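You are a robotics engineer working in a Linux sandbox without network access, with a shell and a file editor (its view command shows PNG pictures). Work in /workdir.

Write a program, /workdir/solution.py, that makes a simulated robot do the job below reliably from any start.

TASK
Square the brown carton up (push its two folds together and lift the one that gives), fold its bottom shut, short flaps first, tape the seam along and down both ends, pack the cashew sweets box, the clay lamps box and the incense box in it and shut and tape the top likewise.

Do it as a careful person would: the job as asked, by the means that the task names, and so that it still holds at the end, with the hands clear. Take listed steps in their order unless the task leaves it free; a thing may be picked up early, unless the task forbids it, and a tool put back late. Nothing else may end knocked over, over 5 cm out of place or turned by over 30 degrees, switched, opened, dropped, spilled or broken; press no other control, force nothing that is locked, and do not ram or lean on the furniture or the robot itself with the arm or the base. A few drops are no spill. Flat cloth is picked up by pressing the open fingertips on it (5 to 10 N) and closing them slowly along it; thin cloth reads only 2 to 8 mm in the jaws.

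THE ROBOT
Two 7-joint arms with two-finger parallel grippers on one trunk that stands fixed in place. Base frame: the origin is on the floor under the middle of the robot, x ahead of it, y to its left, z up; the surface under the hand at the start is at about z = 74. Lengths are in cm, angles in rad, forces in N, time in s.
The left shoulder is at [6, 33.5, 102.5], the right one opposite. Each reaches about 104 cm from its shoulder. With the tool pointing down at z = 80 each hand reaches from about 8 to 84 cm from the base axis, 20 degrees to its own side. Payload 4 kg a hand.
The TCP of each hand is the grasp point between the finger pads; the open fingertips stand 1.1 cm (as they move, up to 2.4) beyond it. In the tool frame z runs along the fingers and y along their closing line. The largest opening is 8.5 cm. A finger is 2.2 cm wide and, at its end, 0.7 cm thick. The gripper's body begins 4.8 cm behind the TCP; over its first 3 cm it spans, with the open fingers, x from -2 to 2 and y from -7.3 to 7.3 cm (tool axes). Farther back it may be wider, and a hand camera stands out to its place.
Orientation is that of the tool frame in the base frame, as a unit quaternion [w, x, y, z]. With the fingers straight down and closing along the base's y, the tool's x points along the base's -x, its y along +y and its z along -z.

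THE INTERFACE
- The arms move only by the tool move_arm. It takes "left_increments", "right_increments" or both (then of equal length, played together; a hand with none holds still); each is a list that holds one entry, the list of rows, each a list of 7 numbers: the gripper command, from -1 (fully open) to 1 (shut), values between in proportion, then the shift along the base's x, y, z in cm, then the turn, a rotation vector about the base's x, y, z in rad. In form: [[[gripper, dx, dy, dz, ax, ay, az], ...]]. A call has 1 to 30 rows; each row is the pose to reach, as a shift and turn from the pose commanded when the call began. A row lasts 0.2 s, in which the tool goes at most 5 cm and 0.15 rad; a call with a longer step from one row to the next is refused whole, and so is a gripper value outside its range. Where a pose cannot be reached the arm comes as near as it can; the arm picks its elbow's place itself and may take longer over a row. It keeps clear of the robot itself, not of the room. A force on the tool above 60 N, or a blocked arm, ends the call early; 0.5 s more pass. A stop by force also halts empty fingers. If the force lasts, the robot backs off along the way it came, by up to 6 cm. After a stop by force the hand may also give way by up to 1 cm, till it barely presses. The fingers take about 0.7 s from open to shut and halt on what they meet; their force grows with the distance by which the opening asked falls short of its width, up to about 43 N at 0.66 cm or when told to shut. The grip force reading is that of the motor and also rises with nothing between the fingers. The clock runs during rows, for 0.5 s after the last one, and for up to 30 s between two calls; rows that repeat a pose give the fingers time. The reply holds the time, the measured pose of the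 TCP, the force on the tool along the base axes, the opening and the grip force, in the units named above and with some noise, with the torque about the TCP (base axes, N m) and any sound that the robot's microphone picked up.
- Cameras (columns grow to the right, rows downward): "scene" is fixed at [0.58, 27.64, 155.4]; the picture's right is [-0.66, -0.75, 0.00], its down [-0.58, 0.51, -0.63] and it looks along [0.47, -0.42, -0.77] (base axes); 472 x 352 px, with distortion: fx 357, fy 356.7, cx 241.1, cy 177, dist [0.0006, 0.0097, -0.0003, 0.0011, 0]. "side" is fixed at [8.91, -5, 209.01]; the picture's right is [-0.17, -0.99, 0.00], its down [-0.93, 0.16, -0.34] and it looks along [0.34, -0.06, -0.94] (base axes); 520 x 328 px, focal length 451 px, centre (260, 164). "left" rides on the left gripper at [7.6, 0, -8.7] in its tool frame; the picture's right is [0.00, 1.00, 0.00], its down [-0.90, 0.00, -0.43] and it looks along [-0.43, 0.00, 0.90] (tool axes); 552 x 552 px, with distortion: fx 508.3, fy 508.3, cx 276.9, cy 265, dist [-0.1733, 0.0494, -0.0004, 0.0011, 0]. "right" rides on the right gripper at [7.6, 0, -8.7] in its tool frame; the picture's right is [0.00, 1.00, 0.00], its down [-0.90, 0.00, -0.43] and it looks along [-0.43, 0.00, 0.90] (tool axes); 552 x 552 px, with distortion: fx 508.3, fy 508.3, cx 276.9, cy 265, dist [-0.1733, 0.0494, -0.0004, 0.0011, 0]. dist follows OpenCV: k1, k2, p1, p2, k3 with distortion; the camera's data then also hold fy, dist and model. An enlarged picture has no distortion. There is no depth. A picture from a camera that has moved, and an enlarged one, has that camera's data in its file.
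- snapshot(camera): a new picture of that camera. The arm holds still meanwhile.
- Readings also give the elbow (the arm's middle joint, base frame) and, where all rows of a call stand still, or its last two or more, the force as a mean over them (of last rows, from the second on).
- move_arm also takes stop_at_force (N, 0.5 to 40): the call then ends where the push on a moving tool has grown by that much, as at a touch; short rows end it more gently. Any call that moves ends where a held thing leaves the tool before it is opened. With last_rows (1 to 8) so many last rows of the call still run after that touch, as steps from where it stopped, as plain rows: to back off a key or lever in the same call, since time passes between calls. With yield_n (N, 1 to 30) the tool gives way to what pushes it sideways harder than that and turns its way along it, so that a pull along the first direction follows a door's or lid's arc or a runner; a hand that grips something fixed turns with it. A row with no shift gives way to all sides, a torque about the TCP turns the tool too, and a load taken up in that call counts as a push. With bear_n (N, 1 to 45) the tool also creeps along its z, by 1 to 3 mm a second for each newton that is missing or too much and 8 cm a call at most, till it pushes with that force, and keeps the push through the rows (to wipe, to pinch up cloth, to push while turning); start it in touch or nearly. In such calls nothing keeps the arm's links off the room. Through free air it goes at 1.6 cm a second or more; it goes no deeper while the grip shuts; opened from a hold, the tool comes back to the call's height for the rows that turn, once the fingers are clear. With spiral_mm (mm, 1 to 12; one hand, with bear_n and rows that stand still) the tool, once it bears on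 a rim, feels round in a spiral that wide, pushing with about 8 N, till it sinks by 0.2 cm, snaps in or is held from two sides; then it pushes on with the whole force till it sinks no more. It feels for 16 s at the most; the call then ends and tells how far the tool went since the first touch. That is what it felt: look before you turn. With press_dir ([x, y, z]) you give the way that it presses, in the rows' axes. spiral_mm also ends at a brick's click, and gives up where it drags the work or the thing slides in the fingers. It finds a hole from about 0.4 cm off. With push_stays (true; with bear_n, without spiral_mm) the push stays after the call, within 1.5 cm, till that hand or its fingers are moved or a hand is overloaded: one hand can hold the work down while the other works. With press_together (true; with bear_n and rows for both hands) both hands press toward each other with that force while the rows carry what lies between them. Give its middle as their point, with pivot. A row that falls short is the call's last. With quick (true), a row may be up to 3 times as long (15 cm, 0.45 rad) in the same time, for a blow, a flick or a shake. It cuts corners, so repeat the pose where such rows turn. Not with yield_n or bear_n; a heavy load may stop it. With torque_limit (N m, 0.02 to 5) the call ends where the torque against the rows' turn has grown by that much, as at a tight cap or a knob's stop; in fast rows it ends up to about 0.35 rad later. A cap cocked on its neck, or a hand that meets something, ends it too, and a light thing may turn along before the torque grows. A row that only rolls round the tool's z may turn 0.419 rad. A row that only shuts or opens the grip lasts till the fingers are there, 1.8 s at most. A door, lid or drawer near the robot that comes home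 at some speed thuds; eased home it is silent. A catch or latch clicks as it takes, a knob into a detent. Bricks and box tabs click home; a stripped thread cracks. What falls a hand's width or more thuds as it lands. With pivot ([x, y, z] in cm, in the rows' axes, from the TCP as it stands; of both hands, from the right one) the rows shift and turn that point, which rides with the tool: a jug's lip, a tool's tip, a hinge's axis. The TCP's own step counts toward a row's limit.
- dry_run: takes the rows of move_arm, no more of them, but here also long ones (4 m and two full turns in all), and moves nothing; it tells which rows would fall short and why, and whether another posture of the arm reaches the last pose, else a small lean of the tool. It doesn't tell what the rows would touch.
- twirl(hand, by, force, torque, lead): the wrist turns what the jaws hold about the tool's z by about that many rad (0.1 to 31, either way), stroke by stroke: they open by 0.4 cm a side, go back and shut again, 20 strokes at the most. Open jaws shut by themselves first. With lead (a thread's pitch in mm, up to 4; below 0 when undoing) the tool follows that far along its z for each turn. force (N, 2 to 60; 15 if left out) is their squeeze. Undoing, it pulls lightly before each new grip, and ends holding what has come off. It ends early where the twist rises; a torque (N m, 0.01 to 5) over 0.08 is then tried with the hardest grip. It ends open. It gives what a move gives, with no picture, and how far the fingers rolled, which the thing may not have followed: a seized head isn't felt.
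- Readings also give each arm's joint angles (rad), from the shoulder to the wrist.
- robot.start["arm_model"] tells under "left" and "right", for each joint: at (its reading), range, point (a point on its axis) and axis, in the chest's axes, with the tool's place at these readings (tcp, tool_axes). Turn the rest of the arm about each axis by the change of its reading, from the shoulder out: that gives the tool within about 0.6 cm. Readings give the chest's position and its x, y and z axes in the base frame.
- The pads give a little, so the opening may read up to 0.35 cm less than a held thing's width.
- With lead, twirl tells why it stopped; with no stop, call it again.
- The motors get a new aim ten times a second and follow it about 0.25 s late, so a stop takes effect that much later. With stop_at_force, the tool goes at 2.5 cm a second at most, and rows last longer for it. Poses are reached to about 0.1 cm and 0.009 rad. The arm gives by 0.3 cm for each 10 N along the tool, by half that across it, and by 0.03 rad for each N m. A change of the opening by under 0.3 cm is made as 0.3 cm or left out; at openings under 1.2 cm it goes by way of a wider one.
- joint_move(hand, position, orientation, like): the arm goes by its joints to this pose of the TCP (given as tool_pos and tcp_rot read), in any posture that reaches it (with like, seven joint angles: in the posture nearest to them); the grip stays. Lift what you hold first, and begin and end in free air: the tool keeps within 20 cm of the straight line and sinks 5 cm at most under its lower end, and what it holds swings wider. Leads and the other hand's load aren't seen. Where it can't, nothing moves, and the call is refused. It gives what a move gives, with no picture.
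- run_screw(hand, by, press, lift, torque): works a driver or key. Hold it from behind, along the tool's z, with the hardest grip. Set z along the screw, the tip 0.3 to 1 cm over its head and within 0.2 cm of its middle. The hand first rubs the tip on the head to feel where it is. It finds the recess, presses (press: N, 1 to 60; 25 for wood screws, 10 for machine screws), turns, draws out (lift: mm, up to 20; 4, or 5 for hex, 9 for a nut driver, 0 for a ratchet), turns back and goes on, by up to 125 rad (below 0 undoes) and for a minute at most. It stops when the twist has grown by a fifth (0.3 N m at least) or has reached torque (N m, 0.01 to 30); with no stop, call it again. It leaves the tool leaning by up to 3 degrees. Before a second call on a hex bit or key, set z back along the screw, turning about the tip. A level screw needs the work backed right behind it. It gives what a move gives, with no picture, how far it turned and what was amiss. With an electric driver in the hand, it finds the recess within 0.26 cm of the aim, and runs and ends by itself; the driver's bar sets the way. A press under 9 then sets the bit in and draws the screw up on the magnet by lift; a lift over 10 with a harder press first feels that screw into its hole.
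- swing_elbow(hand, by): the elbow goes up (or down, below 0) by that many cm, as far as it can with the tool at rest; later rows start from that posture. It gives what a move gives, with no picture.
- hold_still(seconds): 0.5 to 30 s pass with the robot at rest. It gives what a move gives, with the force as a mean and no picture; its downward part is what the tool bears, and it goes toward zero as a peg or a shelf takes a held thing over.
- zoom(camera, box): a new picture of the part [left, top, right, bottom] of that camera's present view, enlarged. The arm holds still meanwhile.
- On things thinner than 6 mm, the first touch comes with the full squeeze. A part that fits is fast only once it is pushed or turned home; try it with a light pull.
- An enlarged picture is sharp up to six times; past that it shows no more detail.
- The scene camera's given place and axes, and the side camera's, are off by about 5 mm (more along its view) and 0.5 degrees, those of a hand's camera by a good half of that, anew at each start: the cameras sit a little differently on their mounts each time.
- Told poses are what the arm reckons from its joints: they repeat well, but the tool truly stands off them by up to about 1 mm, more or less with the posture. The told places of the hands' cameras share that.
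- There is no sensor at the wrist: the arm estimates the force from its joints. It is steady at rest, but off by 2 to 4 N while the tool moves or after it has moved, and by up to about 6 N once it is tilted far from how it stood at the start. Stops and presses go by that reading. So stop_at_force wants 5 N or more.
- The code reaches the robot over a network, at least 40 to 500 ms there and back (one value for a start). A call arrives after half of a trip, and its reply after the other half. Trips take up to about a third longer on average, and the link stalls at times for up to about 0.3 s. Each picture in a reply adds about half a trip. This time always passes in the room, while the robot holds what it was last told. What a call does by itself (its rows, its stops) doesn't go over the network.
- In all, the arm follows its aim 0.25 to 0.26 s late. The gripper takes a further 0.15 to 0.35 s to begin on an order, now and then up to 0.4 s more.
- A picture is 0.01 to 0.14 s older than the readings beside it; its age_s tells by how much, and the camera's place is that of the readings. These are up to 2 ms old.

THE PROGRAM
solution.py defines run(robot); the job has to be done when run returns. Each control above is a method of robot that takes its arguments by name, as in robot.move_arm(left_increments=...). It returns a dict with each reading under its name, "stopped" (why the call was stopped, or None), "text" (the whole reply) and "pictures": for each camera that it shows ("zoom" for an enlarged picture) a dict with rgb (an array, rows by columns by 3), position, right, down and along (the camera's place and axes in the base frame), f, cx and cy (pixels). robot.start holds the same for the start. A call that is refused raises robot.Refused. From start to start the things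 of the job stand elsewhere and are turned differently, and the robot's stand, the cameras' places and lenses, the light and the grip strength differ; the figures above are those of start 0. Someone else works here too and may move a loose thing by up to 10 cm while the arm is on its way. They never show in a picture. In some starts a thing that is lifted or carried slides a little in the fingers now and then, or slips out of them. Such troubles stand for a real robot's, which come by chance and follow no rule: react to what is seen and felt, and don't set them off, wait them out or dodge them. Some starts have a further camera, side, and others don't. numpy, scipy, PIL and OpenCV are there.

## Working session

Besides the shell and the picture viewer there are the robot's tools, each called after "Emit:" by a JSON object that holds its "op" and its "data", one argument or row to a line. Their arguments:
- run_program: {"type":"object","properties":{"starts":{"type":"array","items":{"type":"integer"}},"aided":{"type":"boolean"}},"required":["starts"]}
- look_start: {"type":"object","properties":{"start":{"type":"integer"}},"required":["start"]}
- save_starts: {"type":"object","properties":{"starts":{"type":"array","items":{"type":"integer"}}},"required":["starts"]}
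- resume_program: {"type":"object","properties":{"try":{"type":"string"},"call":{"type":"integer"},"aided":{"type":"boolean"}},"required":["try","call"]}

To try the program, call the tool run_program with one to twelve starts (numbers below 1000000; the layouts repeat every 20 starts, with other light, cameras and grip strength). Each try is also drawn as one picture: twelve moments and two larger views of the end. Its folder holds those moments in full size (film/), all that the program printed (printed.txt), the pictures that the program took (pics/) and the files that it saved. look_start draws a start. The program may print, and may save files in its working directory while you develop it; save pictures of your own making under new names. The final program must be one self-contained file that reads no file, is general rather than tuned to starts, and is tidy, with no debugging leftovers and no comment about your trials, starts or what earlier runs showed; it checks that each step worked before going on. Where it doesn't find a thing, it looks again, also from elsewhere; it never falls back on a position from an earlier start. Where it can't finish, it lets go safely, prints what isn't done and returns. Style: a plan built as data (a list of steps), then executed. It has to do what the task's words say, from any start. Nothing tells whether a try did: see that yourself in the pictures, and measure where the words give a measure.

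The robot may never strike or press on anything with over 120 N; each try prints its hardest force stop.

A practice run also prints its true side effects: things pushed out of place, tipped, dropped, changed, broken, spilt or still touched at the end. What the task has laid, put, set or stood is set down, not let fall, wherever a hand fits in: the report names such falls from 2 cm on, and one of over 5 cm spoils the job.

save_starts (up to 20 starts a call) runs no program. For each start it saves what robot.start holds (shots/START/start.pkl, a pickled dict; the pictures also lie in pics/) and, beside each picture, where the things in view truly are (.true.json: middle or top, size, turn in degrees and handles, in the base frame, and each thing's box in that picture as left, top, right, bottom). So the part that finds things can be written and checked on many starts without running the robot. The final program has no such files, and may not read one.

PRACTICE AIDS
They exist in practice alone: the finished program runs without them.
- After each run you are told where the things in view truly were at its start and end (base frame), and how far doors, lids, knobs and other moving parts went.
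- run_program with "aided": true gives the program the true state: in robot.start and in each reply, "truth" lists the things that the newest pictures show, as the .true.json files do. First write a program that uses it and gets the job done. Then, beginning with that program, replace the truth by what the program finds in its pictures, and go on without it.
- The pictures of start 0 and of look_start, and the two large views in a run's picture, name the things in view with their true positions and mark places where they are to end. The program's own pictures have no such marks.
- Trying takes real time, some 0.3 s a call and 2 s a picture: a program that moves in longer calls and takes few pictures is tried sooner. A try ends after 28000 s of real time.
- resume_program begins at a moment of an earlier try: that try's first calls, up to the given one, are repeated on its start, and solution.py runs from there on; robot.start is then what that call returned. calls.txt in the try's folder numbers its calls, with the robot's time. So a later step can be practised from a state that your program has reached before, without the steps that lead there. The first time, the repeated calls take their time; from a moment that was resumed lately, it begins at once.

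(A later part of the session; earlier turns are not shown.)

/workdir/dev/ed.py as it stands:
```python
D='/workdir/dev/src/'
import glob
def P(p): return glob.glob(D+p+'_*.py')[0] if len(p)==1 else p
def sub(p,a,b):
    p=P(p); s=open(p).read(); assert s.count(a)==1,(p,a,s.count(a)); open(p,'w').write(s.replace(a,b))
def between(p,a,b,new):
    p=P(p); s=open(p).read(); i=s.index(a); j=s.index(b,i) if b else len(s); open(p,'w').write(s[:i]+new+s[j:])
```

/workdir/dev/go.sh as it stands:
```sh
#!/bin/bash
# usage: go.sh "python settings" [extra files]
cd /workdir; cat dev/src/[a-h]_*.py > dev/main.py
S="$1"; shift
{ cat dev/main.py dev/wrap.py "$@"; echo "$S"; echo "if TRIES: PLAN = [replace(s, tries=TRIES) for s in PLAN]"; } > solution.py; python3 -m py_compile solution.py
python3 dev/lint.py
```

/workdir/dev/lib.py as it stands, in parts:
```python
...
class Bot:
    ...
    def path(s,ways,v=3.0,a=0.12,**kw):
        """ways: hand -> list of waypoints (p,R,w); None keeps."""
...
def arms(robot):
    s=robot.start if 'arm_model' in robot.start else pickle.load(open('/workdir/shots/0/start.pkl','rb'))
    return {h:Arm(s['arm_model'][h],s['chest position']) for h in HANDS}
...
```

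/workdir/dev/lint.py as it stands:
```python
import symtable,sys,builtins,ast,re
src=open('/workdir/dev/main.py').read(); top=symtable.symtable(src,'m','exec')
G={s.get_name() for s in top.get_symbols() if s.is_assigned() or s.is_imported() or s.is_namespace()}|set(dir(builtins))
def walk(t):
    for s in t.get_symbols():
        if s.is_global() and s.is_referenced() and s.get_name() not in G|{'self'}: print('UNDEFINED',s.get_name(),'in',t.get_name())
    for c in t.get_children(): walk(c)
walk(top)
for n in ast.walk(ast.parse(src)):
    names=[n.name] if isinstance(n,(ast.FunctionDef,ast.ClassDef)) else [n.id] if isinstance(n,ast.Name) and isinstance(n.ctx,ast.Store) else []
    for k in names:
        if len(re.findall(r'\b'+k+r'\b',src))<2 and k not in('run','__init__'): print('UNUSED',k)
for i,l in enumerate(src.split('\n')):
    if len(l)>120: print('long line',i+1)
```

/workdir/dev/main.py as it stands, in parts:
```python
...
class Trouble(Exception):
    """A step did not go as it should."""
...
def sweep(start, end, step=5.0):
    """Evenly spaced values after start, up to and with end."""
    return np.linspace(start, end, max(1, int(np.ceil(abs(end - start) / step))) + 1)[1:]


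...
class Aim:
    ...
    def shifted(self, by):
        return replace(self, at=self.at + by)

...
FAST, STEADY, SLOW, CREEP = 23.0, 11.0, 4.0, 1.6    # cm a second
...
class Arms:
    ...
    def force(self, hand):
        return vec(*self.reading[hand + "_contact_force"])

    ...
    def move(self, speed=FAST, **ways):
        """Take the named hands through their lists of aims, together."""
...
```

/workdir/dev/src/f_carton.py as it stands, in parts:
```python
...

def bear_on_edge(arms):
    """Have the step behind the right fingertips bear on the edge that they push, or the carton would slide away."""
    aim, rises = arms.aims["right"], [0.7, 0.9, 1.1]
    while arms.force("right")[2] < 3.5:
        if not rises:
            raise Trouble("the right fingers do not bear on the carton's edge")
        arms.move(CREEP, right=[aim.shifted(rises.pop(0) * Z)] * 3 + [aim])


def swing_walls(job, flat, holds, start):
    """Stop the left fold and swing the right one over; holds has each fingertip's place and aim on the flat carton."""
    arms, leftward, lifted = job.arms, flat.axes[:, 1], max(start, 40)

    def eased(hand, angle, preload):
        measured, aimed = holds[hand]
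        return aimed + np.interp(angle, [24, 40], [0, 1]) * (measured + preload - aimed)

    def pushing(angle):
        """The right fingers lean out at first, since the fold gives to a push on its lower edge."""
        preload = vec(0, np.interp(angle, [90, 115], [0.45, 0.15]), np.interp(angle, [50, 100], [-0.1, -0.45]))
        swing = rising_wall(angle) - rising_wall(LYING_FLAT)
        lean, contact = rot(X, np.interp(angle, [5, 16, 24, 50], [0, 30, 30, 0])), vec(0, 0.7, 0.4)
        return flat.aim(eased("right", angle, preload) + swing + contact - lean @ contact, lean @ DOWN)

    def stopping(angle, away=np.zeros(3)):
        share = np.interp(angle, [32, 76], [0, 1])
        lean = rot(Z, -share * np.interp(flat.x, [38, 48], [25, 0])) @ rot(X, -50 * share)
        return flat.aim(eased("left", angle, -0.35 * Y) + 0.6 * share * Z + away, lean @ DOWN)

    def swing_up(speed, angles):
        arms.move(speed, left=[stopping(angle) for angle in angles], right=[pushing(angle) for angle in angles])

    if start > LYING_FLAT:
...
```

Emit:
{"op": "run_program", "data": {
  "starts": [1,2,4,9],
  "aided": true
}}

```text
start 1: the program ran to its end; ended at 194 s after 99 calls; force stops 0; side effects: none; picture: runs/088_start1/film.png
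truly, at the start (base frame, cm): brown carton middle [40.1, -16.2, 74.2], turned -65.0 degrees; cashew sweets box middle [32.2, 14.6, 75.7], turned -78.0 degrees; brown carton inside top [36.0, -18.1, 82.8], turned -65.0 degrees; clay lamps box middle [43.4, 11.9, 75.9], turned -61.0 degrees; incense box middle [56.7, 13.3, 75.2], turned -124.0 degrees; brown carton back wall middle [47.2, -31.7, 75.2], turned to 178.0 degrees (shut 90.0, open 0.0); brown carton back top flap middle [55.7, -27.8, 75.2], turned to 0.0 degrees (shut 90.0, open 0.0); brown carton back bottom flap middle [38.7, -35.6, 75.2], turned to 0.0 degrees (shut 90.0, open 0.0); brown carton front top flap middle [48.6, -12.3, 74.2], turned to 0.0 degrees (shut 90.0, open 0.0); brown carton left wall middle [38.6, -13.0, 74.9], turned to 2.0 degrees (shut 90.0, open 0.0); brown carton left top flap middle [46.8, -9.3, 74.9], turned to 0.0 degrees (shut 90.0, open 0.0); brown carton front bottom flap middle [31.6, -20.1, 74.2], turned to 0.0 degrees (shut 90.0, open 0.0); carton leaflet middle [75.9, -23.0, 87.3], turned -78.0 degrees; brown carton left bottom flap middle [30.5, -16.8, 74.9], turned to 0.0 degrees (shut 90.0, open 0.0); red tape gun middle [43.9, -55.6, 76.9], turned 10.0 degrees
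truly, at the end (base frame, cm): brown carton middle [42.7, -10.5, 74.2], turned -90.0 degrees; cashew sweets box middle [42.6, 26.5, 75.7], turned 0.0 degrees; brown carton inside top [38.3, -10.5, 82.8], turned -90.0 degrees; clay lamps box middle [44.2, 37.0, 75.9], turned 0.0 degrees; incense box middle [63.8, 19.2, 75.2], turned 90.0 degrees; brown carton back top flap middle [52.1, -9.9, 91.5], turned to 0.0 degrees (shut 90.0, open 0.0); brown carton back wall middle [42.7, -9.9, 91.5], turned to 88.2 degrees (shut 90.0, open 0.0); brown carton back bottom flap middle [33.3, -9.9, 91.5], turned to 0.0 degrees (shut 90.0, open 0.0); brown carton left top flap middle [51.7, 2.0, 82.9], turned to 0.0 degrees (shut 90.0, open 0.0); brown carton right top flap middle [51.7, -22.3, 82.9], turned to -0.0 degrees (shut 90.0, open 0.0); brown carton left wall middle [42.7, 2.0, 82.9], turned to 91.8 degrees (shut 90.0, open 0.0); brown carton right wall middle [42.8, -22.4, 82.9], turned to 91.8 degrees (shut 90.0, open 0.0); brown carton left bottom flap middle [33.7, 2.0, 82.9], turned to 0.0 degrees (shut 90.0, open 0.0); brown carton right bottom flap middle [33.8, -22.4, 82.9], turned to 0.0 degrees (shut 90.0, open 0.0); carton leaflet middle [75.9, -23.0, 87.3], turned -78.0 degrees
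truly, parts that move: brown carton back wall turns from 90 (shut) to 0 (open) degrees: 178 at the start, 45.6 to 178 on the way, 88.2 at the end; brown carton back top flap turns from 90 (shut) to 0 (open) degrees: 0 at the start, 0 to 0 on the way, 0 at the end; brown carton back bottom flap turns from 90 (shut) to 0 (open) degrees: 0 at the start, 0 to 0 on the way, 0 at the end; brown carton front top flap turns from 90 (shut) to 0 (open) degrees: 0 at the start, 0 to 0 on the way, 0 at the end; brown carton left wall turns from 90 (shut) to 0 (open) degrees: 2 at the start, 2 to 134.4 on the way, 91.8 at the end; brown carton left top flap turns from 90 (shut) to 0 (open) degrees: 0 at the start, 0 to 0 on the way, 0 at the end; brown carton front bottom flap turns from 90 (shut) to 0 (open) degrees: 0 at the start, 0 to 0 on the way, 0 at the end; brown carton left bottom flap turns from 90 (shut) to 0 (open) degrees: 0 at the start, 0 to 0 on the way, 0 at the end
clear the work site: the clay lamps box slipped out of the fingers
overfold 124
skew -11.9 True lw=76.8 C(42.8,-9.7,74.2)-89,0
skew 1.6 True lw=91.8 C(42.7,-10.5,74.2)-90,0
done to step 4, call 99, 193.2 s

start 2: the program ran to its end; ended at 252 s after 141 calls; force stops 0; side effects: none; picture: runs/088_start2/film.png
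truly, at the start (base frame, cm): brown carton middle [45.9, -14.9, 74.2], turned -92.0 degrees; cashew sweets box middle [41.8, 14.9, 75.7], turned -55.0 degrees; brown carton inside top [41.5, -14.7, 82.8], turned -92.0 degrees; clay lamps box middle [57.6, 9.3, 75.9], turned -94.0 degrees; incense box middle [73.8, 2.5, 75.2], turned -87.0 degrees; brown carton back top flap middle [54.8, -32.1, 75.2], turned to 0.0 degrees (shut 90.0, open 0.0); brown carton back wall middle [45.4, -31.8, 75.2], turned to 178.0 degrees (shut 90.0, open 0.0); brown carton back bottom flap middle [36.0, -31.6, 75.2], turned to 0.0 degrees (shut 90.0, open 0.0); red tape gun middle [53.9, -55.6, 76.9], turned 10.0 degrees; brown carton front top flap middle [55.3, -15.1, 74.2], turned to 0.0 degrees (shut 90.0, open 0.0); brown carton left top flap middle [55.0, -11.6, 74.9], turned to 0.0 degrees (shut 90.0, open 0.0); brown carton left wall middle [46.0, -11.3, 74.9], turned to 2.0 degrees (shut 90.0, open 0.0); brown carton front bottom flap middle [36.5, -14.6, 74.2], turned to 0.0 degrees (shut 90.0, open 0.0); brown carton left bottom flap middle [37.0, -11.1, 74.9], turned to 0.0 degrees (shut 90.0, open 0.0)
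truly, at the end (base frame, cm): brown carton middle [46.7, 0.7, 74.2], turned -93.0 degrees; cashew sweets box middle [40.8, 26.1, 75.7], turned 29.0 degrees; brown carton inside top [42.2, 0.9, 82.8], turned -93.0 degrees; clay lamps box middle [60.1, 22.1, 75.9], turned 0.0 degrees; incense box middle [69.1, 31.0, 75.2], turned 0.0 degrees; brown carton back top flap middle [55.4, -11.5, 86.9], turned to 0.0 degrees (shut 90.0, open 0.0); brown carton back wall middle [46.0, -11.0, 86.9], turned to 133.4 degrees (shut 90.0, open 0.0); brown carton back bottom flap middle [36.7, -10.5, 86.9], turned to 0.0 degrees (shut 90.0, open 0.0); brown carton left wall middle [47.0, 7.0, 80.7], turned to 46.6 degrees (shut 90.0, open 0.0); brown carton left top flap middle [56.0, 6.5, 80.7], turned to -0.0 degrees (shut 90.0, open 0.0); brown carton right top flap middle [54.7, -17.8, 80.4], turned to -0.0 degrees (shut 90.0, open 0.0); brown carton right wall middle [45.7, -17.3, 80.4], turned to 46.6 degrees (shut 90.0, open 0.0); brown carton left bottom flap middle [38.0, 7.5, 80.7], turned to -0.0 degrees (shut 90.0, open 0.0); brown carton right bottom flap middle [36.7, -16.8, 80.4], turned to -0.0 degrees (shut 90.0, open 0.0); brown carton front top flap middle [56.0, 0.1, 74.2], turned to 0.0 degrees (shut 90.0, open 0.0)
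truly, parts that move: brown carton back top flap turns from 90 (shut) to 0 (open) degrees: 0 at the start, 0 to 0 on the way, 0 at the end; brown carton back wall turns from 90 (shut) to 0 (open) degrees: 178 at the start, 75.5 to 178 on the way, 133.4 at the end; brown carton back bottom flap turns from 90 (shut) to 0 (open) degrees: 0 at the start, 0 to 0 on the way, 0 at the end; brown carton front top flap turns from 90 (shut) to 0 (open) degrees: 0 at the start, 0 to 0 on the way, 0 at the end; brown carton left top flap turns from 90 (shut) to 0 (open) degrees: 0 at the start, 0 to 0 on the way, -0 at the end; brown carton left wall turns from 90 (shut) to 0 (open) degrees: 2 at the start, 2 to 104.5 on the way, 46.6 at the end; brown carton front bottom flap turns from 90 (shut) to 0 (open) degrees: 0 at the start, 0 to 0 on the way, 0 at the end; brown carton left bottom flap turns from 90 (shut) to 0 (open) degrees: 0 at the start, 0 to 0 on the way, -0 at the end
clear the work site: the cashew sweets box slipped out of the fingers
clear the work site: the clay lamps box slipped out of the fingers
clear the work site: the clay lamps box slipped out of the fingers
overfold 103
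skew -40.7 True lw=46.6 C(46.2,-7.0,74.2)-91,0
make it stay square: the right fingers do not bear on the carton's edge
skew -40.7 False lw=46.6 C(46.3,-4.7,74.2)-92,0
make it stay square: the right fingers do not bear on the carton's edge
skew -40.5 False lw=46.6 C(46.5,-1.7,74.2)-92,0
make it stay square: the right fingers do not bear on the carton's edge
skew -40.9 False lw=46.6 C(46.7,0.7,74.2)-93,0
FAILED step 4 make it stay square at call 141, 250.9 s

start 4: the program ran to its end; ended at 186 s after 103 calls; force stops 0; side effects: none; picture: runs/088_start4/film.png
truly, at the start (base frame, cm): brown carton middle [46.4, -15.9, 74.2], turned -7.0 degrees; cashew sweets box middle [39.9, 23.5, 75.7], turned -108.0 degrees; brown carton inside top [45.8, -20.3, 82.8], turned -7.0 degrees; clay lamps box middle [51.5, 13.5, 75.9], turned 64.0 degrees; incense box middle [71.3, 14.9, 75.2], turned -1.0 degrees; brown carton left bottom flap middle [41.8, -24.4, 74.9], turned to 0.0 degrees (shut 90.0, open 0.0); brown carton front bottom flap middle [45.2, -25.2, 74.2], turned to 0.0 degrees (shut 90.0, open 0.0); brown carton left wall middle [42.9, -15.5, 74.9], turned to 2.0 degrees (shut 90.0, open 0.0); brown carton back bottom flap middle [62.1, -27.3, 75.2], turned to 0.0 degrees (shut 90.0, open 0.0); brown carton back wall middle [63.2, -18.0, 75.2], turned to 178.0 degrees (shut 90.0, open 0.0); brown carton right bottom flap middle [65.6, -27.3, 74.5], turned to -0.0 degrees (shut 90.0, open 0.0); brown carton left top flap middle [44.0, -6.5, 74.9], turned to 0.0 degrees (shut 90.0, open 0.0); brown carton front top flap middle [47.5, -6.6, 74.2], turned to 0.0 degrees (shut 90.0, open 0.0); brown carton back top flap middle [64.4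, -8.6, 75.2], turned to 0.0 degrees (shut 90.0, open 0.0); red tape gun middle [53.9, -55.6, 76.9], turned 10.0 degrees; carton leaflet middle [86.8, -31.1, 87.3], turned -91.0 degrees
truly, at the end (base frame, cm): brown carton middle [45.8, -8.6, 74.2], turned -89.0 degrees; cashew sweets box middle [42.0, 25.2, 75.7], turned -90.0 degrees; brown carton inside top [41.3, -8.7, 82.8], turned -89.0 degrees; clay lamps box middle [52.4, 25.1, 75.9], turned -90.0 degrees; incense box middle [67.6, 19.1, 75.2], turned -90.0 degrees; brown carton back top flap middle [55.1, -8.1, 91.5], turned to 0.0 degrees (shut 90.0, open 0.0); brown carton back wall middle [45.7, -8.3, 91.5], turned to 88.9 degrees (shut 90.0, open 0.0); brown carton back bottom flap middle [36.4, -8.4, 91.5], turned to 0.4 degrees (shut 90.0, open 0.0); brown carton left top flap middle [54.5, 3.9, 82.9], turned to 0.2 degrees (shut 90.0, open 0.0); brown carton left wall middle [45.5, 3.8, 82.9], turned to 91.1 degrees (shut 90.0, open 0.0); brown carton right wall middle [46.0, -20.6, 82.9], turned to 91.1 degrees (shut 90.0, open 0.0); brown carton right top flap middle [55.0, -20.5, 82.9], turned to -0.0 degrees (shut 90.0, open 0.0); brown carton right bottom flap middle [37.0, -20.8, 82.9], turned to -0.1 degrees (shut 90.0, open 0.0); brown carton left bottom flap middle [36.5, 3.6, 82.9], turned to -0.0 degrees (shut 90.0, open 0.0)
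truly, parts that move: brown carton left bottom flap turns from 90 (shut) to 0 (open) degrees: 0 at the start, 0 to 0 on the way, -0 at the end; brown carton front bottom flap turns from 90 (shut) to 0 (open) degrees: 0 at the start, 0 to 0 on the way, 0 at the end; brown carton left wall turns from 90 (shut) to 0 (open) degrees: 2 at the start, 2 to 134.3 on the way, 91.1 at the end; brown carton back bottom flap turns from 90 (shut) to 0 (open) degrees: 0 at the start, 0 to 0.5 on the way, 0.4 at the end; brown carton back wall turns from 90 (shut) to 0 (open) degrees: 178 at the start, 45.7 to 178 on the way, 88.9 at the end; brown carton right bottom flap turns from 90 (shut) to 0 (open) degrees: -0 at the start, -0.1 to -0 on the way, -0.1 at the end; brown carton left top flap turns from 90 (shut) to 0 (open) degrees: 0 at the start, 0 to 0.3 on the way, 0.2 at the end; brown carton front top flap turns from 90 (shut) to 0 (open) degrees: 0 at the start, 0 to 0 on the way, 0 at the end
overfold 112
skew -30.8 True lw=57 C(45.7,-7.9,74.2)-88,0
skew 1.1 True lw=91.1 C(45.8,-8.6,74.2)-89,0
done to step 4, call 103, 185.3 s

start 9: the program ran to its end; ended at 211 s after 113 calls; force stops 0; side effects: none; picture: runs/088_start9/film.png
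truly, at the start (base frame, cm): brown carton middle [50.0, -20.4, 74.2], turned -89.0 degrees; cashew sweets box middle [36.0, 3.8, 75.7], turned -113.0 degrees; brown carton inside top [45.5, -20.5, 82.8], turned -89.0 degrees; clay lamps box middle [48.5, 19.9, 75.9], turned 72.0 degrees; incense box middle [60.7, 13.7, 75.2], turned 125.0 degrees; brown carton left wall middle [49.9, -16.9, 74.9], turned to 2.0 degrees (shut 90.0, open 0.0); brown carton left bottom flap middle [40.9, -17.0, 74.9], turned to 0.0 degrees (shut 90.0, open 0.0); brown carton front bottom flap middle [40.6, -20.6, 74.2], turned to 0.0 degrees (shut 90.0, open 0.0); brown carton back wall middle [50.2, -37.4, 75.2], turned to 178.0 degrees (shut 90.0, open 0.0); brown carton left top flap middle [58.9, -16.8, 74.9], turned to 0.0 degrees (shut 90.0, open 0.0); brown carton front top flap middle [59.3, -20.3, 74.2], turned to 0.0 degrees (shut 90.0, open 0.0); brown carton back bottom flap middle [40.8, -37.5, 75.2], turned to 0.0 degrees (shut 90.0, open 0.0); brown carton back top flap middle [59.5, -37.3, 75.2], turned to 0.0 degrees (shut 90.0, open 0.0); brown carton right wall middle [50.2, -41.0, 74.5], turned to 2.0 degrees (shut 90.0, open 0.0); brown carton right bottom flap middle [41.2, -41.1, 74.5], turned to -0.0 degrees (shut 90.0, open 0.0); carton leaflet middle [87.2, -16.0, 87.3], turned -98.0 degrees
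truly, at the end (base frame, cm): brown carton middle [45.5, 2.9, 74.2], turned -93.0 degrees; cashew sweets box middle [61.0, 31.0, 75.7], turned 180.0 degrees; brown carton inside top [41.1, 3.1, 82.8], turned -93.0 degrees; clay lamps box middle [49.5, 35.6, 75.9], turned 80.0 degrees; incense box middle [62.6, 20.5, 75.2], turned -180.0 degrees; brown carton back top flap middle [54.3, -9.3, 86.8], turned to 0.1 degrees (shut 90.0, open 0.0); brown carton back wall middle [44.9, -8.9, 86.8], turned to 134.1 degrees (shut 90.0, open 0.0); brown carton back bottom flap middle [35.6, -8.4, 86.8], turned to 0.1 degrees (shut 90.0, open 0.0); brown carton left wall middle [45.8, 9.1, 80.6], turned to 45.9 degrees (shut 90.0, open 0.0); brown carton left top flap middle [54.8, 8.7, 80.6], turned to 0.0 degrees (shut 90.0, open 0.0); brown carton right top flap middle [53.6, -15.5, 80.3], turned to -0.0 degrees (shut 90.0, open 0.0); brown carton right wall middle [44.6, -15.1, 80.4], turned to 45.9 degrees (shut 90.0, open 0.0); brown carton left bottom flap middle [36.8, 9.6, 80.6], turned to 0.0 degrees (shut 90.0, open 0.0); brown carton right bottom flap middle [35.6, -14.6, 80.3], turned to -0.0 degrees (shut 90.0, open 0.0); brown carton front top flap middle [54.9, 2.5, 74.2], turned to 0.1 degrees (shut 90.0, open 0.0)
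truly, parts that move: brown carton left wall turns from 90 (shut) to 0 (open) degrees: 2 at the start, 2 to 103.9 on the way, 45.9 at the end; brown carton left bottom flap turns from 90 (shut) to 0 (open) degrees: 0 at the start, 0 to 0 on the way, 0 at the end; brown carton front bottom flap turns from 90 (shut) to 0 (open) degrees: 0 at the start, 0 to 0.5 on the way, 0.5 at the end; brown carton back wall turns from 90 (shut) to 0 (open) degrees: 178 at the start, 76.1 to 178 on the way, 134.1 at the end; brown carton left top flap turns from 90 (shut) to 0 (open) degrees: 0 at the start, 0 to 0 on the way, 0 at the end; brown carton front top flap turns from 90 (shut) to 0 (open) degrees: 0 at the start, 0 to 0.1 on the way, 0.1 at the end; brown carton back bottom flap turns from 90 (shut) to 0 (open) degrees: 0 at the start, 0 to 0.1 on the way, 0.1 at the end; brown carton back top flap turns from 90 (shut) to 0 (open) degrees: 0 at the start, 0 to 0.1 on the way, 0.1 at the end
overfold 88
square the carton up: injected
skew -60.1 True lw=27.4 C(45.1,-5.6,74.2)-91,0
make it stay square: the right fingers do not bear on the carton's edge
skew -43.5 False lw=44.4 C(45.2,-2.1,74.2)-92,0
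make it stay square: the right fingers do not bear on the carton's edge
skew -41.5 False lw=45.5 C(45.4,0.9,74.2)-92,0
make it stay square: the right fingers do not bear on the carton's edge
skew -41.1 False lw=45.9 C(45.5,2.9,74.2)-93,0
FAILED step 4 make it stay square at call 113, 209.3 s
```

```bash
cd /workdir; for s in 2 9 4; do grep "== 4" -A30 runs/088_start$s/log.txt | grep -v "pic \|fit " | cut -c1-170 | head -12; done
```

```text
== 4 make it stay square
107 183s swing_walls:1293 L(46.7,7.9,76.9)F(0,-1,0)w0.0 R(45.6,-35.3,86.6)F(-1,-0,2)w0.0 | lw=46.6 C(46.2,-7.0,74.2)-91,0
108 185s swing_up:1290 L(46.6,5.9,76.6)F(1,0,2)w0.0 R(45.7,-33.2,86.8)F(0,-2,1)w0.0 | lw=44.1 C(46.1,-7.3,74.2)-91,0
109 188s swing_up:1290 L(46.7,7.4,76.2)F(-0,2,2)w0.0 R(46.0,-16.9,92.3)F(-1,-2,-0)w0.0 | lw=103.7 C(46.1,-7.4,74.2)-91,0
110 191s bear_on_edge:1266 R(46.1,-17.0,92.4)F(0,-2,-0)w0.0 | lw=103.4 C(46.2,-7.4,74.3)-91,0
111 193s bear_on_edge:1266 R(46.1,-17.0,92.4)F(0,-1,0)w0.0 | lw=103.6 C(46.2,-7.4,74.2)-91,0
112 196s bear_on_edge:1266 R(46.0,-17.0,92.4)F(-1,-1,1)w0.0 | lw=103.5 C(46.1,-7.4,74.2)-92,0
   MOVED csb (42.1,22.0,75.7) (41.8,23.6,75.7) 9.0 0
113 198s let_go:1335 L(46.9,12.4,76.2)F(-1,1,0)w0.0 R(45.9,-22.0,92.4)F(-0,-1,-1)w0.0 | lw=77.8 C(46.3,-4.8,74.2)-92,0
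114 201s back_off:1060 L(46.9,12.3,104.0)F(-1,-1,1)w0.0 R(45.9,-21.9,104.0)F(-0,-2,-1)w0.0 | lw=46.6 C(46.3,-4.7,74.2)-92,0
115 203s travel:563 L(50.6,2.7,117.9)F(0,2,1)w8.5 R(50.6,-28.0,118.0)F(-1,-0,2)w8.5 | lw=46.6 C(46.3,-4.7,74.2)-92,0
   seen find_carton True (46.2,-10.4,-1.8) skew -40.7 folds (0,-1,-2,0)
== 4 make it stay square
74 128s swing_walls:1293 L(45.7,8.9,76.7)F(0,1,-0)w0.0 R(44.5,-36.4,82.4)F(2,-2,-3)w0.0 | lw=27.4 C(45.1,-5.6,74.2)-91,0
75 131s swing_up:1290 L(45.7,7.6,76.6)F(-0,3,2)w0.0 R(44.7,-31.7,86.9)F(0,-7,0)w0.0 | lw=43 C(45.2,-5.6,74.2)-91,0
76 134s swing_up:1290 L(46.0,8.8,76.3)F(-0,-1,-2)w0.0 R(44.8,-23.4,92.1)F(1,-5,-0)w0.0 | lw=76.4 C(45.1,-5.4,74.6)-91,2
77 135s raise_elbow:544 L(45.8,8.9,76.2)F(-0,1,-2)w0.0 | lw=76.2 C(45.1,-5.4,74.5)-91,2 e(40,36,128)
78 138s swing_up:1290 L(45.9,8.9,76.1)F(-0,1,0)w0.0 R(45.1,-15.3,92.4)F(2,-3,-1)w0.0 | lw=103.8 C(45.2,-5.9,74.2)-91,0
79 140s bear_on_edge:1266 R(45.1,-15.4,92.4)F(2,-2,-1)w0.0 | lw=103.7 C(45.1,-5.9,74.2)-91,0
80 142s bear_on_edge:1266 R(45.1,-15.3,92.4)F(1,-3,-1)w0.0 | lw=103.8 C(45.2,-5.9,74.2)-91,0
81 145s bear_on_edge:1266 R(45.0,-15.4,92.3)F(1,-3,-0)w0.0 | lw=103.9 C(45.1,-5.9,74.2)-91,0
   MOVED clb (47.8,26.7,75.9) (48.4,29.5,75.9) 84.0 0
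82 147s let_go:1335 L(45.9,13.9,76.1)F(0,-2,-0)w0.0 R(44.9,-20.3,92.4)F(3,-0,-2)w0.0 | lw=73.3 C(45.2,-2.3,74.2)-92,0
83 150s back_off:1060 L(46.0,13.9,104.0)F(-1,1,-2)w0.0 R(44.9,-20.4,104.0)F(2,-2,-2)w0.0 | lw=44.4 C(45.2,-2.1,74.2)-92,0
== 4 make it stay square
89 155s swing_walls:1293 L(45.5,7.2,76.7)F(1,1,1)w0.0 R(46.5,-34.5,88.4)F(-0,0,-0)w0.0 | lw=57 C(45.7,-7.9,74.2)-88,0
90 157s swing_up:1290 L(45.5,5.2,76.4)F(-0,-0,-0)w0.0 R(46.4,-32.4,88.5)F(-0,1,-1)w0.0 | lw=54.5 C(45.8,-8.3,74.2)-88,0
91 159s swing_up:1290 L(45.7,6.2,76.2)F(1,-0,1)w0.0 R(46.3,-25.7,92.2)F(-2,0,0)w0.0 | lw=76.2 C(45.8,-8.1,74.2)-89,0
92 160s raise_elbow:544 L(45.7,6.2,76.1)F(1,-0,1)w0.0 | lw=76.2 C(45.8,-8.1,74.2)-89,0 e(40,31,128)
93 162s swing_up:1290 L(45.7,6.3,76.0)F(1,-1,1)w0.0 R(46.0,-18.1,92.3)F(-1,0,-0)w0.0 | lw=103.1 C(45.7,-8.5,74.2)-89,0
94 165s bear_on_edge:1266 R(46.1,-17.9,92.8)F(-3,0,7)w0.0 | lw=102.2 C(45.7,-8.4,74.2)-89,0
95 167s swing_walls:1300 L(45.2,18.6,98.4)F(-1,-1,0)w0.0 R(46.1,-17.9,92.8)F(-3,0,8)w0.0 | lw=102.3 C(45.8,-8.4,74.2)-89,0
96 170s swing_walls:1301 R(45.9,-10.0,88.5)F(0,2,1)w0.0 | lw=134.3 C(45.7,-8.6,74.2)-89,0
97 178s wait:541  | lw=134.3 C(45.8,-8.6,74.2)-89,0
98 181s swing_walls:1303 R(46.1,-21.5,93.5)F(-2,1,-0)w0.0 | lw=92 C(45.8,-8.6,74.2)-89,0
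99 182s swing_walls:1305 R(46.1,-21.5,99.5)F(-0,3,0)w0.0 | lw=91.1 C(45.8,-8.6,74.2)-89,0
```

```bash
cd /workdir; cat > /tmp/e.py <<'EOF'
import sys; sys.path.insert(0,'/workdir/dev')
from ed import *
between('f', 'def bear_on_edge(arms):', 'def swing_walls(', '')
sub('f', '''    bear_on_edge(arms)
''', '''    rises = [0.7, 0.9, 1.1]
    while arms.force("right")[2] < 3.5:    # unless the step behind the fingertips bears on it, the carton slides away
        if not rises:
            raise Trouble("the right fingers do not bear on the carton's edge")
        swing_up(STEADY, [*sweep(100, 56, 3), *sweep(56, 96, 3)], rises.pop(0))
        swing_up(SLOW, [100])
''')
sub('f', '''    def swing_up(speed, angles):
        arms.move(speed, left=[stopping(angle) for angle in angles], right=[pushing(angle) for angle in angles])
''', '''    def swing_up(speed, angles, rise=0.0):
        arms.move(speed, left=[stopping(angle) for angle in angles],
                  right=[pushing(angle).shifted(rise * Z) for angle in angles])
''')
EOF
python3 /tmp/e.py; dev/go.sh "LAST=4; OVERS=(103,112,124,138,88)" dev/x_skew.py
```

```text
(no output)
```

Emit:
{"op": "run_program", "data": {
  "starts": [2,9,3,6],
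  "aided": true
}}

```text
start 2: the program ran to its end; ended at 169 s after 93 calls; force stops 0; side effects: none; picture: runs/089_start2/film.png
truly, at the start (base frame, cm): brown carton middle [45.9, -14.9, 74.2], turned -92.0 degrees; cashew sweets box middle [41.8, 14.9, 75.7], turned -55.0 degrees; brown carton inside top [41.5, -14.7, 82.8], turned -92.0 degrees; clay lamps box middle [57.6, 9.3, 75.9], turned -94.0 degrees; incense box middle [73.8, 2.5, 75.2], turned -87.0 degrees; brown carton back top flap middle [54.8, -32.1, 75.2], turned to 0.0 degrees (shut 90.0, open 0.0); brown carton back wall middle [45.4, -31.8, 75.2], turned to 178.0 degrees (shut 90.0, open 0.0); brown carton back bottom flap middle [36.0, -31.6, 75.2], turned to 0.0 degrees (shut 90.0, open 0.0); red tape gun middle [53.9, -55.6, 76.9], turned 10.0 degrees; brown carton front top flap middle [55.3, -15.1, 74.2], turned to 0.0 degrees (shut 90.0, open 0.0); brown carton left top flap middle [55.0, -11.6, 74.9], turned to 0.0 degrees (shut 90.0, open 0.0); brown carton left wall middle [46.0, -11.3, 74.9], turned to 2.0 degrees (shut 90.0, open 0.0); brown carton front bottom flap middle [36.5, -14.6, 74.2], turned to 0.0 degrees (shut 90.0, open 0.0); brown carton left bottom flap middle [37.0, -11.1, 74.9], turned to 0.0 degrees (shut 90.0, open 0.0)
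truly, at the end (base frame, cm): brown carton middle [46.2, -6.7, 74.2], turned -91.0 degrees; cashew sweets box middle [42.2, 22.1, 75.7], turned 0.0 degrees; brown carton inside top [41.7, -6.7, 82.8], turned -91.0 degrees; clay lamps box middle [60.1, 21.9, 75.9], turned 0.0 degrees; incense box middle [69.0, 31.1, 75.2], turned 0.0 degrees; brown carton back wall middle [46.2, -6.2, 91.5], turned to 88.4 degrees (shut 90.0, open 0.0); brown carton back top flap middle [55.5, -6.3, 91.5], turned to 0.0 degrees (shut 90.0, open 0.0); brown carton back bottom flap middle [36.8, -6.1, 91.5], turned to 0.0 degrees (shut 90.0, open 0.0); brown carton right wall middle [46.0, -18.6, 82.9], turned to 91.6 degrees (shut 90.0, open 0.0); brown carton right top flap middle [55.0, -18.7, 82.9], turned to -0.0 degrees (shut 90.0, open 0.0); brown carton left wall middle [46.3, 5.7, 82.9], turned to 91.6 degrees (shut 90.0, open 0.0); brown carton left top flap middle [55.3, 5.6, 82.9], turned to -0.0 degrees (shut 90.0, open 0.0); brown carton right bottom flap middle [37.0, -18.5, 82.9], turned to -0.0 degrees (shut 90.0, open 0.0); brown carton left bottom flap middle [37.3, 5.8, 82.9], turned to -0.0 degrees (shut 90.0, open 0.0)
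truly, parts that move: brown carton back top flap turns from 90 (shut) to 0 (open) degrees: 0 at the start, 0 to 0 on the way, 0 at the end; brown carton back wall turns from 90 (shut) to 0 (open) degrees: 178 at the start, 45.2 to 178 on the way, 88.4 at the end; brown carton back bottom flap turns from 90 (shut) to 0 (open) degrees: 0 at the start, 0 to 0 on the way, 0 at the end; brown carton front top flap turns from 90 (shut) to 0 (open) degrees: 0 at the start, 0 to 0 on the way, 0 at the end; brown carton left top flap turns from 90 (shut) to 0 (open) degrees: 0 at the start, 0 to 0 on the way, -0 at the end; brown carton left wall turns from 90 (shut) to 0 (open) degrees: 2 at the start, 2 to 134.8 on the way, 91.6 at the end; brown carton front bottom flap turns from 90 (shut) to 0 (open) degrees: 0 at the start, 0 to 0 on the way, 0 at the end; brown carton left bottom flap turns from 90 (shut) to 0 (open) degrees: 0 at the start, 0 to 0 on the way, -0 at the end
overfold 103
skew -40.8 True lw=46.7 C(46.1,-6.2,74.2)-90,0
skew 1.4 True lw=91.6 C(46.2,-6.7,74.2)-91,0
done to step 4, call 93, 169.1 s

start 9: the program ran to its end; ended at 155 s after 83 calls; force stops 0; side effects: none; picture: runs/089_start9/film.png
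truly, at the start (base frame, cm): brown carton middle [50.0, -20.4, 74.2], turned -89.0 degrees; cashew sweets box middle [36.0, 3.8, 75.7], turned -113.0 degrees; brown carton inside top [45.5, -20.5, 82.8], turned -89.0 degrees; clay lamps box middle [48.5, 19.9, 75.9], turned 72.0 degrees; incense box middle [60.7, 13.7, 75.2], turned 125.0 degrees; brown carton left wall middle [49.9, -16.9, 74.9], turned to 2.0 degrees (shut 90.0, open 0.0); brown carton left bottom flap middle [40.9, -17.0, 74.9], turned to 0.0 degrees (shut 90.0, open 0.0); brown carton front bottom flap middle [40.6, -20.6, 74.2], turned to 0.0 degrees (shut 90.0, open 0.0); brown carton back wall middle [50.2, -37.4, 75.2], turned to 178.0 degrees (shut 90.0, open 0.0); brown carton left top flap middle [58.9, -16.8, 74.9], turned to 0.0 degrees (shut 90.0, open 0.0); brown carton front top flap middle [59.3, -20.3, 74.2], turned to 0.0 degrees (shut 90.0, open 0.0); brown carton back bottom flap middle [40.8, -37.5, 75.2], turned to 0.0 degrees (shut 90.0, open 0.0); brown carton back top flap middle [59.5, -37.3, 75.2], turned to 0.0 degrees (shut 90.0, open 0.0); brown carton right wall middle [50.2, -41.0, 74.5], turned to 2.0 degrees (shut 90.0, open 0.0); brown carton right bottom flap middle [41.2, -41.1, 74.5], turned to -0.0 degrees (shut 90.0, open 0.0); carton leaflet middle [87.2, -16.0, 87.3], turned -98.0 degrees
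truly, at the end (base frame, cm): brown carton middle [45.1, -5.4, 74.2], turned -90.0 degrees; cashew sweets box middle [60.9, 31.0, 75.7], turned -180.0 degrees; brown carton inside top [40.7, -5.4, 82.8], turned -90.0 degrees; clay lamps box middle [47.7, 27.5, 75.9], turned 86.0 degrees; incense box middle [62.3, 20.5, 75.2], turned 180.0 degrees; brown carton back top flap middle [54.5, -5.3, 91.5], turned to 0.1 degrees (shut 90.0, open 0.0); brown carton back wall middle [45.1, -5.2, 91.5], turned to 89.5 degrees (shut 90.0, open 0.0); brown carton back bottom flap middle [35.8, -5.2, 91.5], turned to 0.1 degrees (shut 90.0, open 0.0); brown carton right top flap middle [54.0, -17.6, 82.9], turned to -0.0 degrees (shut 90.0, open 0.0); brown carton left top flap middle [54.2, 6.8, 82.9], turned to 0.0 degrees (shut 90.0, open 0.0); brown carton right wall middle [45.0, -17.5, 82.9], turned to 90.5 degrees (shut 90.0, open 0.0); brown carton left wall middle [45.2, 6.9, 82.9], turned to 90.5 degrees (shut 90.0, open 0.0); brown carton left bottom flap middle [36.2, 6.9, 82.9], turned to 0.0 degrees (shut 90.0, open 0.0); brown carton right bottom flap middle [36.0, -17.4, 82.9], turned to -0.0 degrees (shut 90.0, open 0.0)
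truly, parts that move: brown carton left wall turns from 90 (shut) to 0 (open) degrees: 2 at the start, 2 to 134.2 on the way, 90.5 at the end; brown carton left bottom flap turns from 90 (shut) to 0 (open) degrees: 0 at the start, 0 to 0 on the way, 0 at the end; brown carton front bottom flap turns from 90 (shut) to 0 (open) degrees: 0 at the start, 0 to 0 on the way, 0 at the end; brown carton back wall turns from 90 (shut) to 0 (open) degrees: 178 at the start, 45.8 to 178 on the way, 89.5 at the end; brown carton left top flap turns from 90 (shut) to 0 (open) degrees: 0 at the start, 0 to 0 on the way, 0 at the end; brown carton front top flap turns from 90 (shut) to 0 (open) degrees: 0 at the start, 0 to 0 on the way, 0 at the end; brown carton back bottom flap turns from 90 (shut) to 0 (open) degrees: 0 at the start, 0 to 0.1 on the way, 0.1 at the end; brown carton back top flap turns from 90 (shut) to 0 (open) degrees: 0 at the start, 0 to 0.1 on the way, 0.1 at the end
overfold 88
square the carton up: injected
skew -63.2 True lw=23.9 C(45.1,-5.4,74.2)-91,0
skew 0.2 True lw=90.5 C(45.1,-5.4,74.2)-90,0
done to step 4, call 83, 154.4 s

start 3: the program ran to its end; ended at 201 s after 96 calls; force stops 0; side effects: none; picture: runs/089_start3/film.png
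truly, at the start (base frame, cm): brown carton middle [45.3, -13.4, 74.2], turned -116.0 degrees; cashew sweets box middle [30.7, 21.1, 75.7], turned 53.0 degrees; brown carton inside top [41.3, -11.4, 82.8], turned -116.0 degrees; clay lamps box middle [42.5, 15.7, 75.9], turned -79.0 degrees; incense box middle [60.7, 7.0, 75.2], turned -154.0 degrees; brown carton back top flap middle [46.2, -32.8, 75.2], turned to 0.0 degrees (shut 90.0, open 0.0); brown carton back wall middle [37.8, -28.6, 75.2], turned to 178.0 degrees (shut 90.0, open 0.0); brown carton front top flap middle [53.7, -17.5, 74.2], turned to 0.0 degrees (shut 90.0, open 0.0); brown carton left top flap middle [54.9, -14.2, 74.9], turned to 0.0 degrees (shut 90.0, open 0.0); brown carton back bottom flap middle [29.4, -24.5, 75.2], turned to 0.0 degrees (shut 90.0, open 0.0); brown carton left wall middle [46.8, -10.2, 74.9], turned to 2.0 degrees (shut 90.0, open 0.0); brown carton right bottom flap middle [28.2, -27.8, 74.5], turned to -0.0 degrees (shut 90.0, open 0.0); brown carton front bottom flap middle [36.9, -9.3, 74.2], turned to 0.0 degrees (shut 90.0, open 0.0); brown carton left bottom flap middle [38.7, -6.3, 74.9], turned to 0.0 degrees (shut 90.0, open 0.0); carton leaflet middle [77.3, -27.8, 87.3], turned -79.0 degrees; red tape gun middle [43.9, -55.6, 76.9], turned 10.0 degrees
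truly, at the end (base frame, cm): brown carton middle [43.1, -10.4, 74.2], turned -93.0 degrees; cashew sweets box middle [41.6, 34.0, 75.7], turned -90.0 degrees; brown carton inside top [38.6, -10.2, 82.8], turned -93.0 degrees; clay lamps box middle [52.0, 25.1, 75.9], turned -90.0 degrees; incense box middle [65.5, 19.0, 75.2], turned 90.0 degrees; brown carton back top flap middle [52.5, -10.2, 91.5], turned to 0.0 degrees (shut 90.0, open 0.0); brown carton back wall middle [43.1, -9.7, 91.5], turned to 87.9 degrees (shut 90.0, open 0.0); brown carton back bottom flap middle [33.7, -9.3, 91.5], turned to 0.0 degrees (shut 90.0, open 0.0); brown carton right top flap middle [51.5, -22.7, 82.9], turned to -0.0 degrees (shut 90.0, open 0.0); brown carton left top flap middle [52.6, 1.7, 82.9], turned to -0.0 degrees (shut 90.0, open 0.0); brown carton left wall middle [43.7, 2.1, 82.9], turned to 92.1 degrees (shut 90.0, open 0.0); brown carton right wall middle [42.5, -22.2, 82.9], turned to 92.1 degrees (shut 90.0, open 0.0); brown carton left bottom flap middle [34.7, 2.5, 82.9], turned to -0.0 degrees (shut 90.0, open 0.0); brown carton right bottom flap middle [33.6, -21.8, 82.9], turned to -0.0 degrees (shut 90.0, open 0.0); carton leaflet middle [77.3, -27.8, 87.3], turned -79.0 degrees
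truly, parts that move: brown carton back top flap turns from 90 (shut) to 0 (open) degrees: 0 at the start, 0 to 0 on the way, 0 at the end; brown carton back wall turns from 90 (shut) to 0 (open) degrees: 178 at the start, 45.5 to 178 on the way, 87.9 at the end; brown carton front top flap turns from 90 (shut) to 0 (open) degrees: 0 at the start, 0 to 0 on the way, 0 at the end; brown carton left top flap turns from 90 (shut) to 0 (open) degrees: 0 at the start, 0 to 0 on the way, -0 at the end; brown carton back bottom flap turns from 90 (shut) to 0 (open) degrees: 0 at the start, 0 to 0 on the way, 0 at the end; brown carton left wall turns from 90 (shut) to 0 (open) degrees: 2 at the start, 2 to 134.5 on the way, 92.1 at the end; brown carton right bottom flap turns from 90 (shut) to 0 (open) degrees: -0 at the start, -0 to -0 on the way, -0 at the end; brown carton front bottom flap turns from 90 (shut) to 0 (open) degrees: 0 at the start, 0 to 0 on the way, 0 at the end
clear the work site: the incense box is not between the fingers
overfold 124
skew -11.6 True lw=77.7 C(43.2,-9.7,74.2)-93,0
skew 2.0 True lw=92.1 C(43.1,-10.4,74.2)-93,0
done to step 4, call 96, 200.4 s

start 6: the program ran to its end; ended at 196 s after 89 calls; force stops 0; side effects: none; picture: runs/089_start6/film.png
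truly, at the start (base frame, cm): cashew sweets box middle [35.2, 16.2, 75.7], turned 87.0 degrees; brown carton inside top [38.8, -16.9, 82.8], turned -64.0 degrees; clay lamps box middle [44.3, 9.7, 75.9], turned -92.0 degrees; incense box middle [57.4, 11.8, 75.2], turned 20.0 degrees; brown carton back wall middle [50.1, -30.3, 75.2], turned to 178.0 degrees (shut 90.0, open 0.0); brown carton back bottom flap middle [41.7, -34.3, 75.2], turned to 0.0 degrees (shut 90.0, open 0.0); brown carton right wall middle [51.7, -33.5, 74.5], turned to 2.0 degrees (shut 90.0, open 0.0); brown carton back top flap middle [58.6, -26.2, 75.2], turned to 0.0 degrees (shut 90.0, open 0.0); brown carton right bottom flap middle [43.5, -37.3, 74.5], turned to -0.0 degrees (shut 90.0, open 0.0); brown carton left wall middle [41.3, -11.8, 74.9], turned to 2.0 degrees (shut 90.0, open 0.0); brown carton front bottom flap middle [34.3, -19.0, 74.2], turned to 0.0 degrees (shut 90.0, open 0.0); brown carton front top flap middle [51.3, -10.9, 74.2], turned to 0.0 degrees (shut 90.0, open 0.0); brown carton left bottom flap middle [33.2, -15.7, 74.9], turned to 0.0 degrees (shut 90.0, open 0.0); brown carton left top flap middle [49.4, -7.9, 74.9], turned to 0.0 degrees (shut 90.0, open 0.0); carton leaflet middle [81.6, -24.7, 87.3], turned -87.0 degrees; red tape gun middle [43.9, -60.6, 76.9], turned 10.0 degrees
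truly, at the end (base frame, cm): brown carton middle [43.1, -9.4, 74.2], turned -88.0 degrees; cashew sweets box middle [42.6, 24.9, 75.7], turned 179.0 degrees; brown carton inside top [38.6, -9.5, 82.8], turned -88.0 degrees; clay lamps box middle [44.2, 35.4, 75.9], turned 0.0 degrees; incense box middle [63.6, 18.9, 75.2], turned -90.0 degrees; brown carton back top flap middle [52.4, -8.4, 91.5], turned to 0.0 degrees (shut 90.0, open 0.0); brown carton back wall middle [43.0, -8.7, 91.5], turned to 88.0 degrees (shut 90.0, open 0.0); brown carton back bottom flap middle [33.7, -9.0, 91.5], turned to 0.0 degrees (shut 90.0, open 0.0); brown carton left top flap middle [51.7, 3.4, 82.9], turned to -0.0 degrees (shut 90.0, open 0.0); brown carton right top flap middle [52.4, -20.9, 82.9], turned to -0.0 degrees (shut 90.0, open 0.0); brown carton right wall middle [43.4, -21.2, 82.9], turned to 92.0 degrees (shut 90.0, open 0.0); brown carton left wall middle [42.7, 3.1, 82.9], turned to 92.0 degrees (shut 90.0, open 0.0); brown carton right bottom flap middle [34.4, -21.5, 82.9], turned to -0.0 degrees (shut 90.0, open 0.0); brown carton left bottom flap middle [33.7, 2.8, 82.9], turned to -0.0 degrees (shut 90.0, open 0.0)
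truly, parts that move: brown carton back wall turns from 90 (shut) to 0 (open) degrees: 178 at the start, 45.4 to 178 on the way, 88 at the end; brown carton back bottom flap turns from 90 (shut) to 0 (open) degrees: 0 at the start, 0 to 0 on the way, 0 at the end; brown carton right wall turns from 90 (shut) to 0 (open) degrees: 2 at the start, 2 to 134.6 on the way, 92 at the end; brown carton back top flap turns from 90 (shut) to 0 (open) degrees: 0 at the start, 0 to 0 on the way, 0 at the end; brown carton right bottom flap turns from 90 (shut) to 0 (open) degrees: -0 at the start, -0 to -0 on the way, -0 at the end; brown carton left wall turns from 90 (shut) to 0 (open) degrees: 2 at the start, 2 to 134.6 on the way, 92 at the end; brown carton front bottom flap turns from 90 (shut) to 0 (open) degrees: 0 at the start, 0 to 0 on the way, 0 at the end; brown carton front top flap turns from 90 (shut) to 0 (open) degrees: 0 at the start, 0 to 0 on the way, 0 at the end
overfold 112
skew -32.8 True lw=56.7 C(43.1,-8.8,74.2)-88,0
skew 1.8 True lw=92 C(43.1,-9.4,74.2)-88,0
done to step 4, call 89, 194.7 s
```

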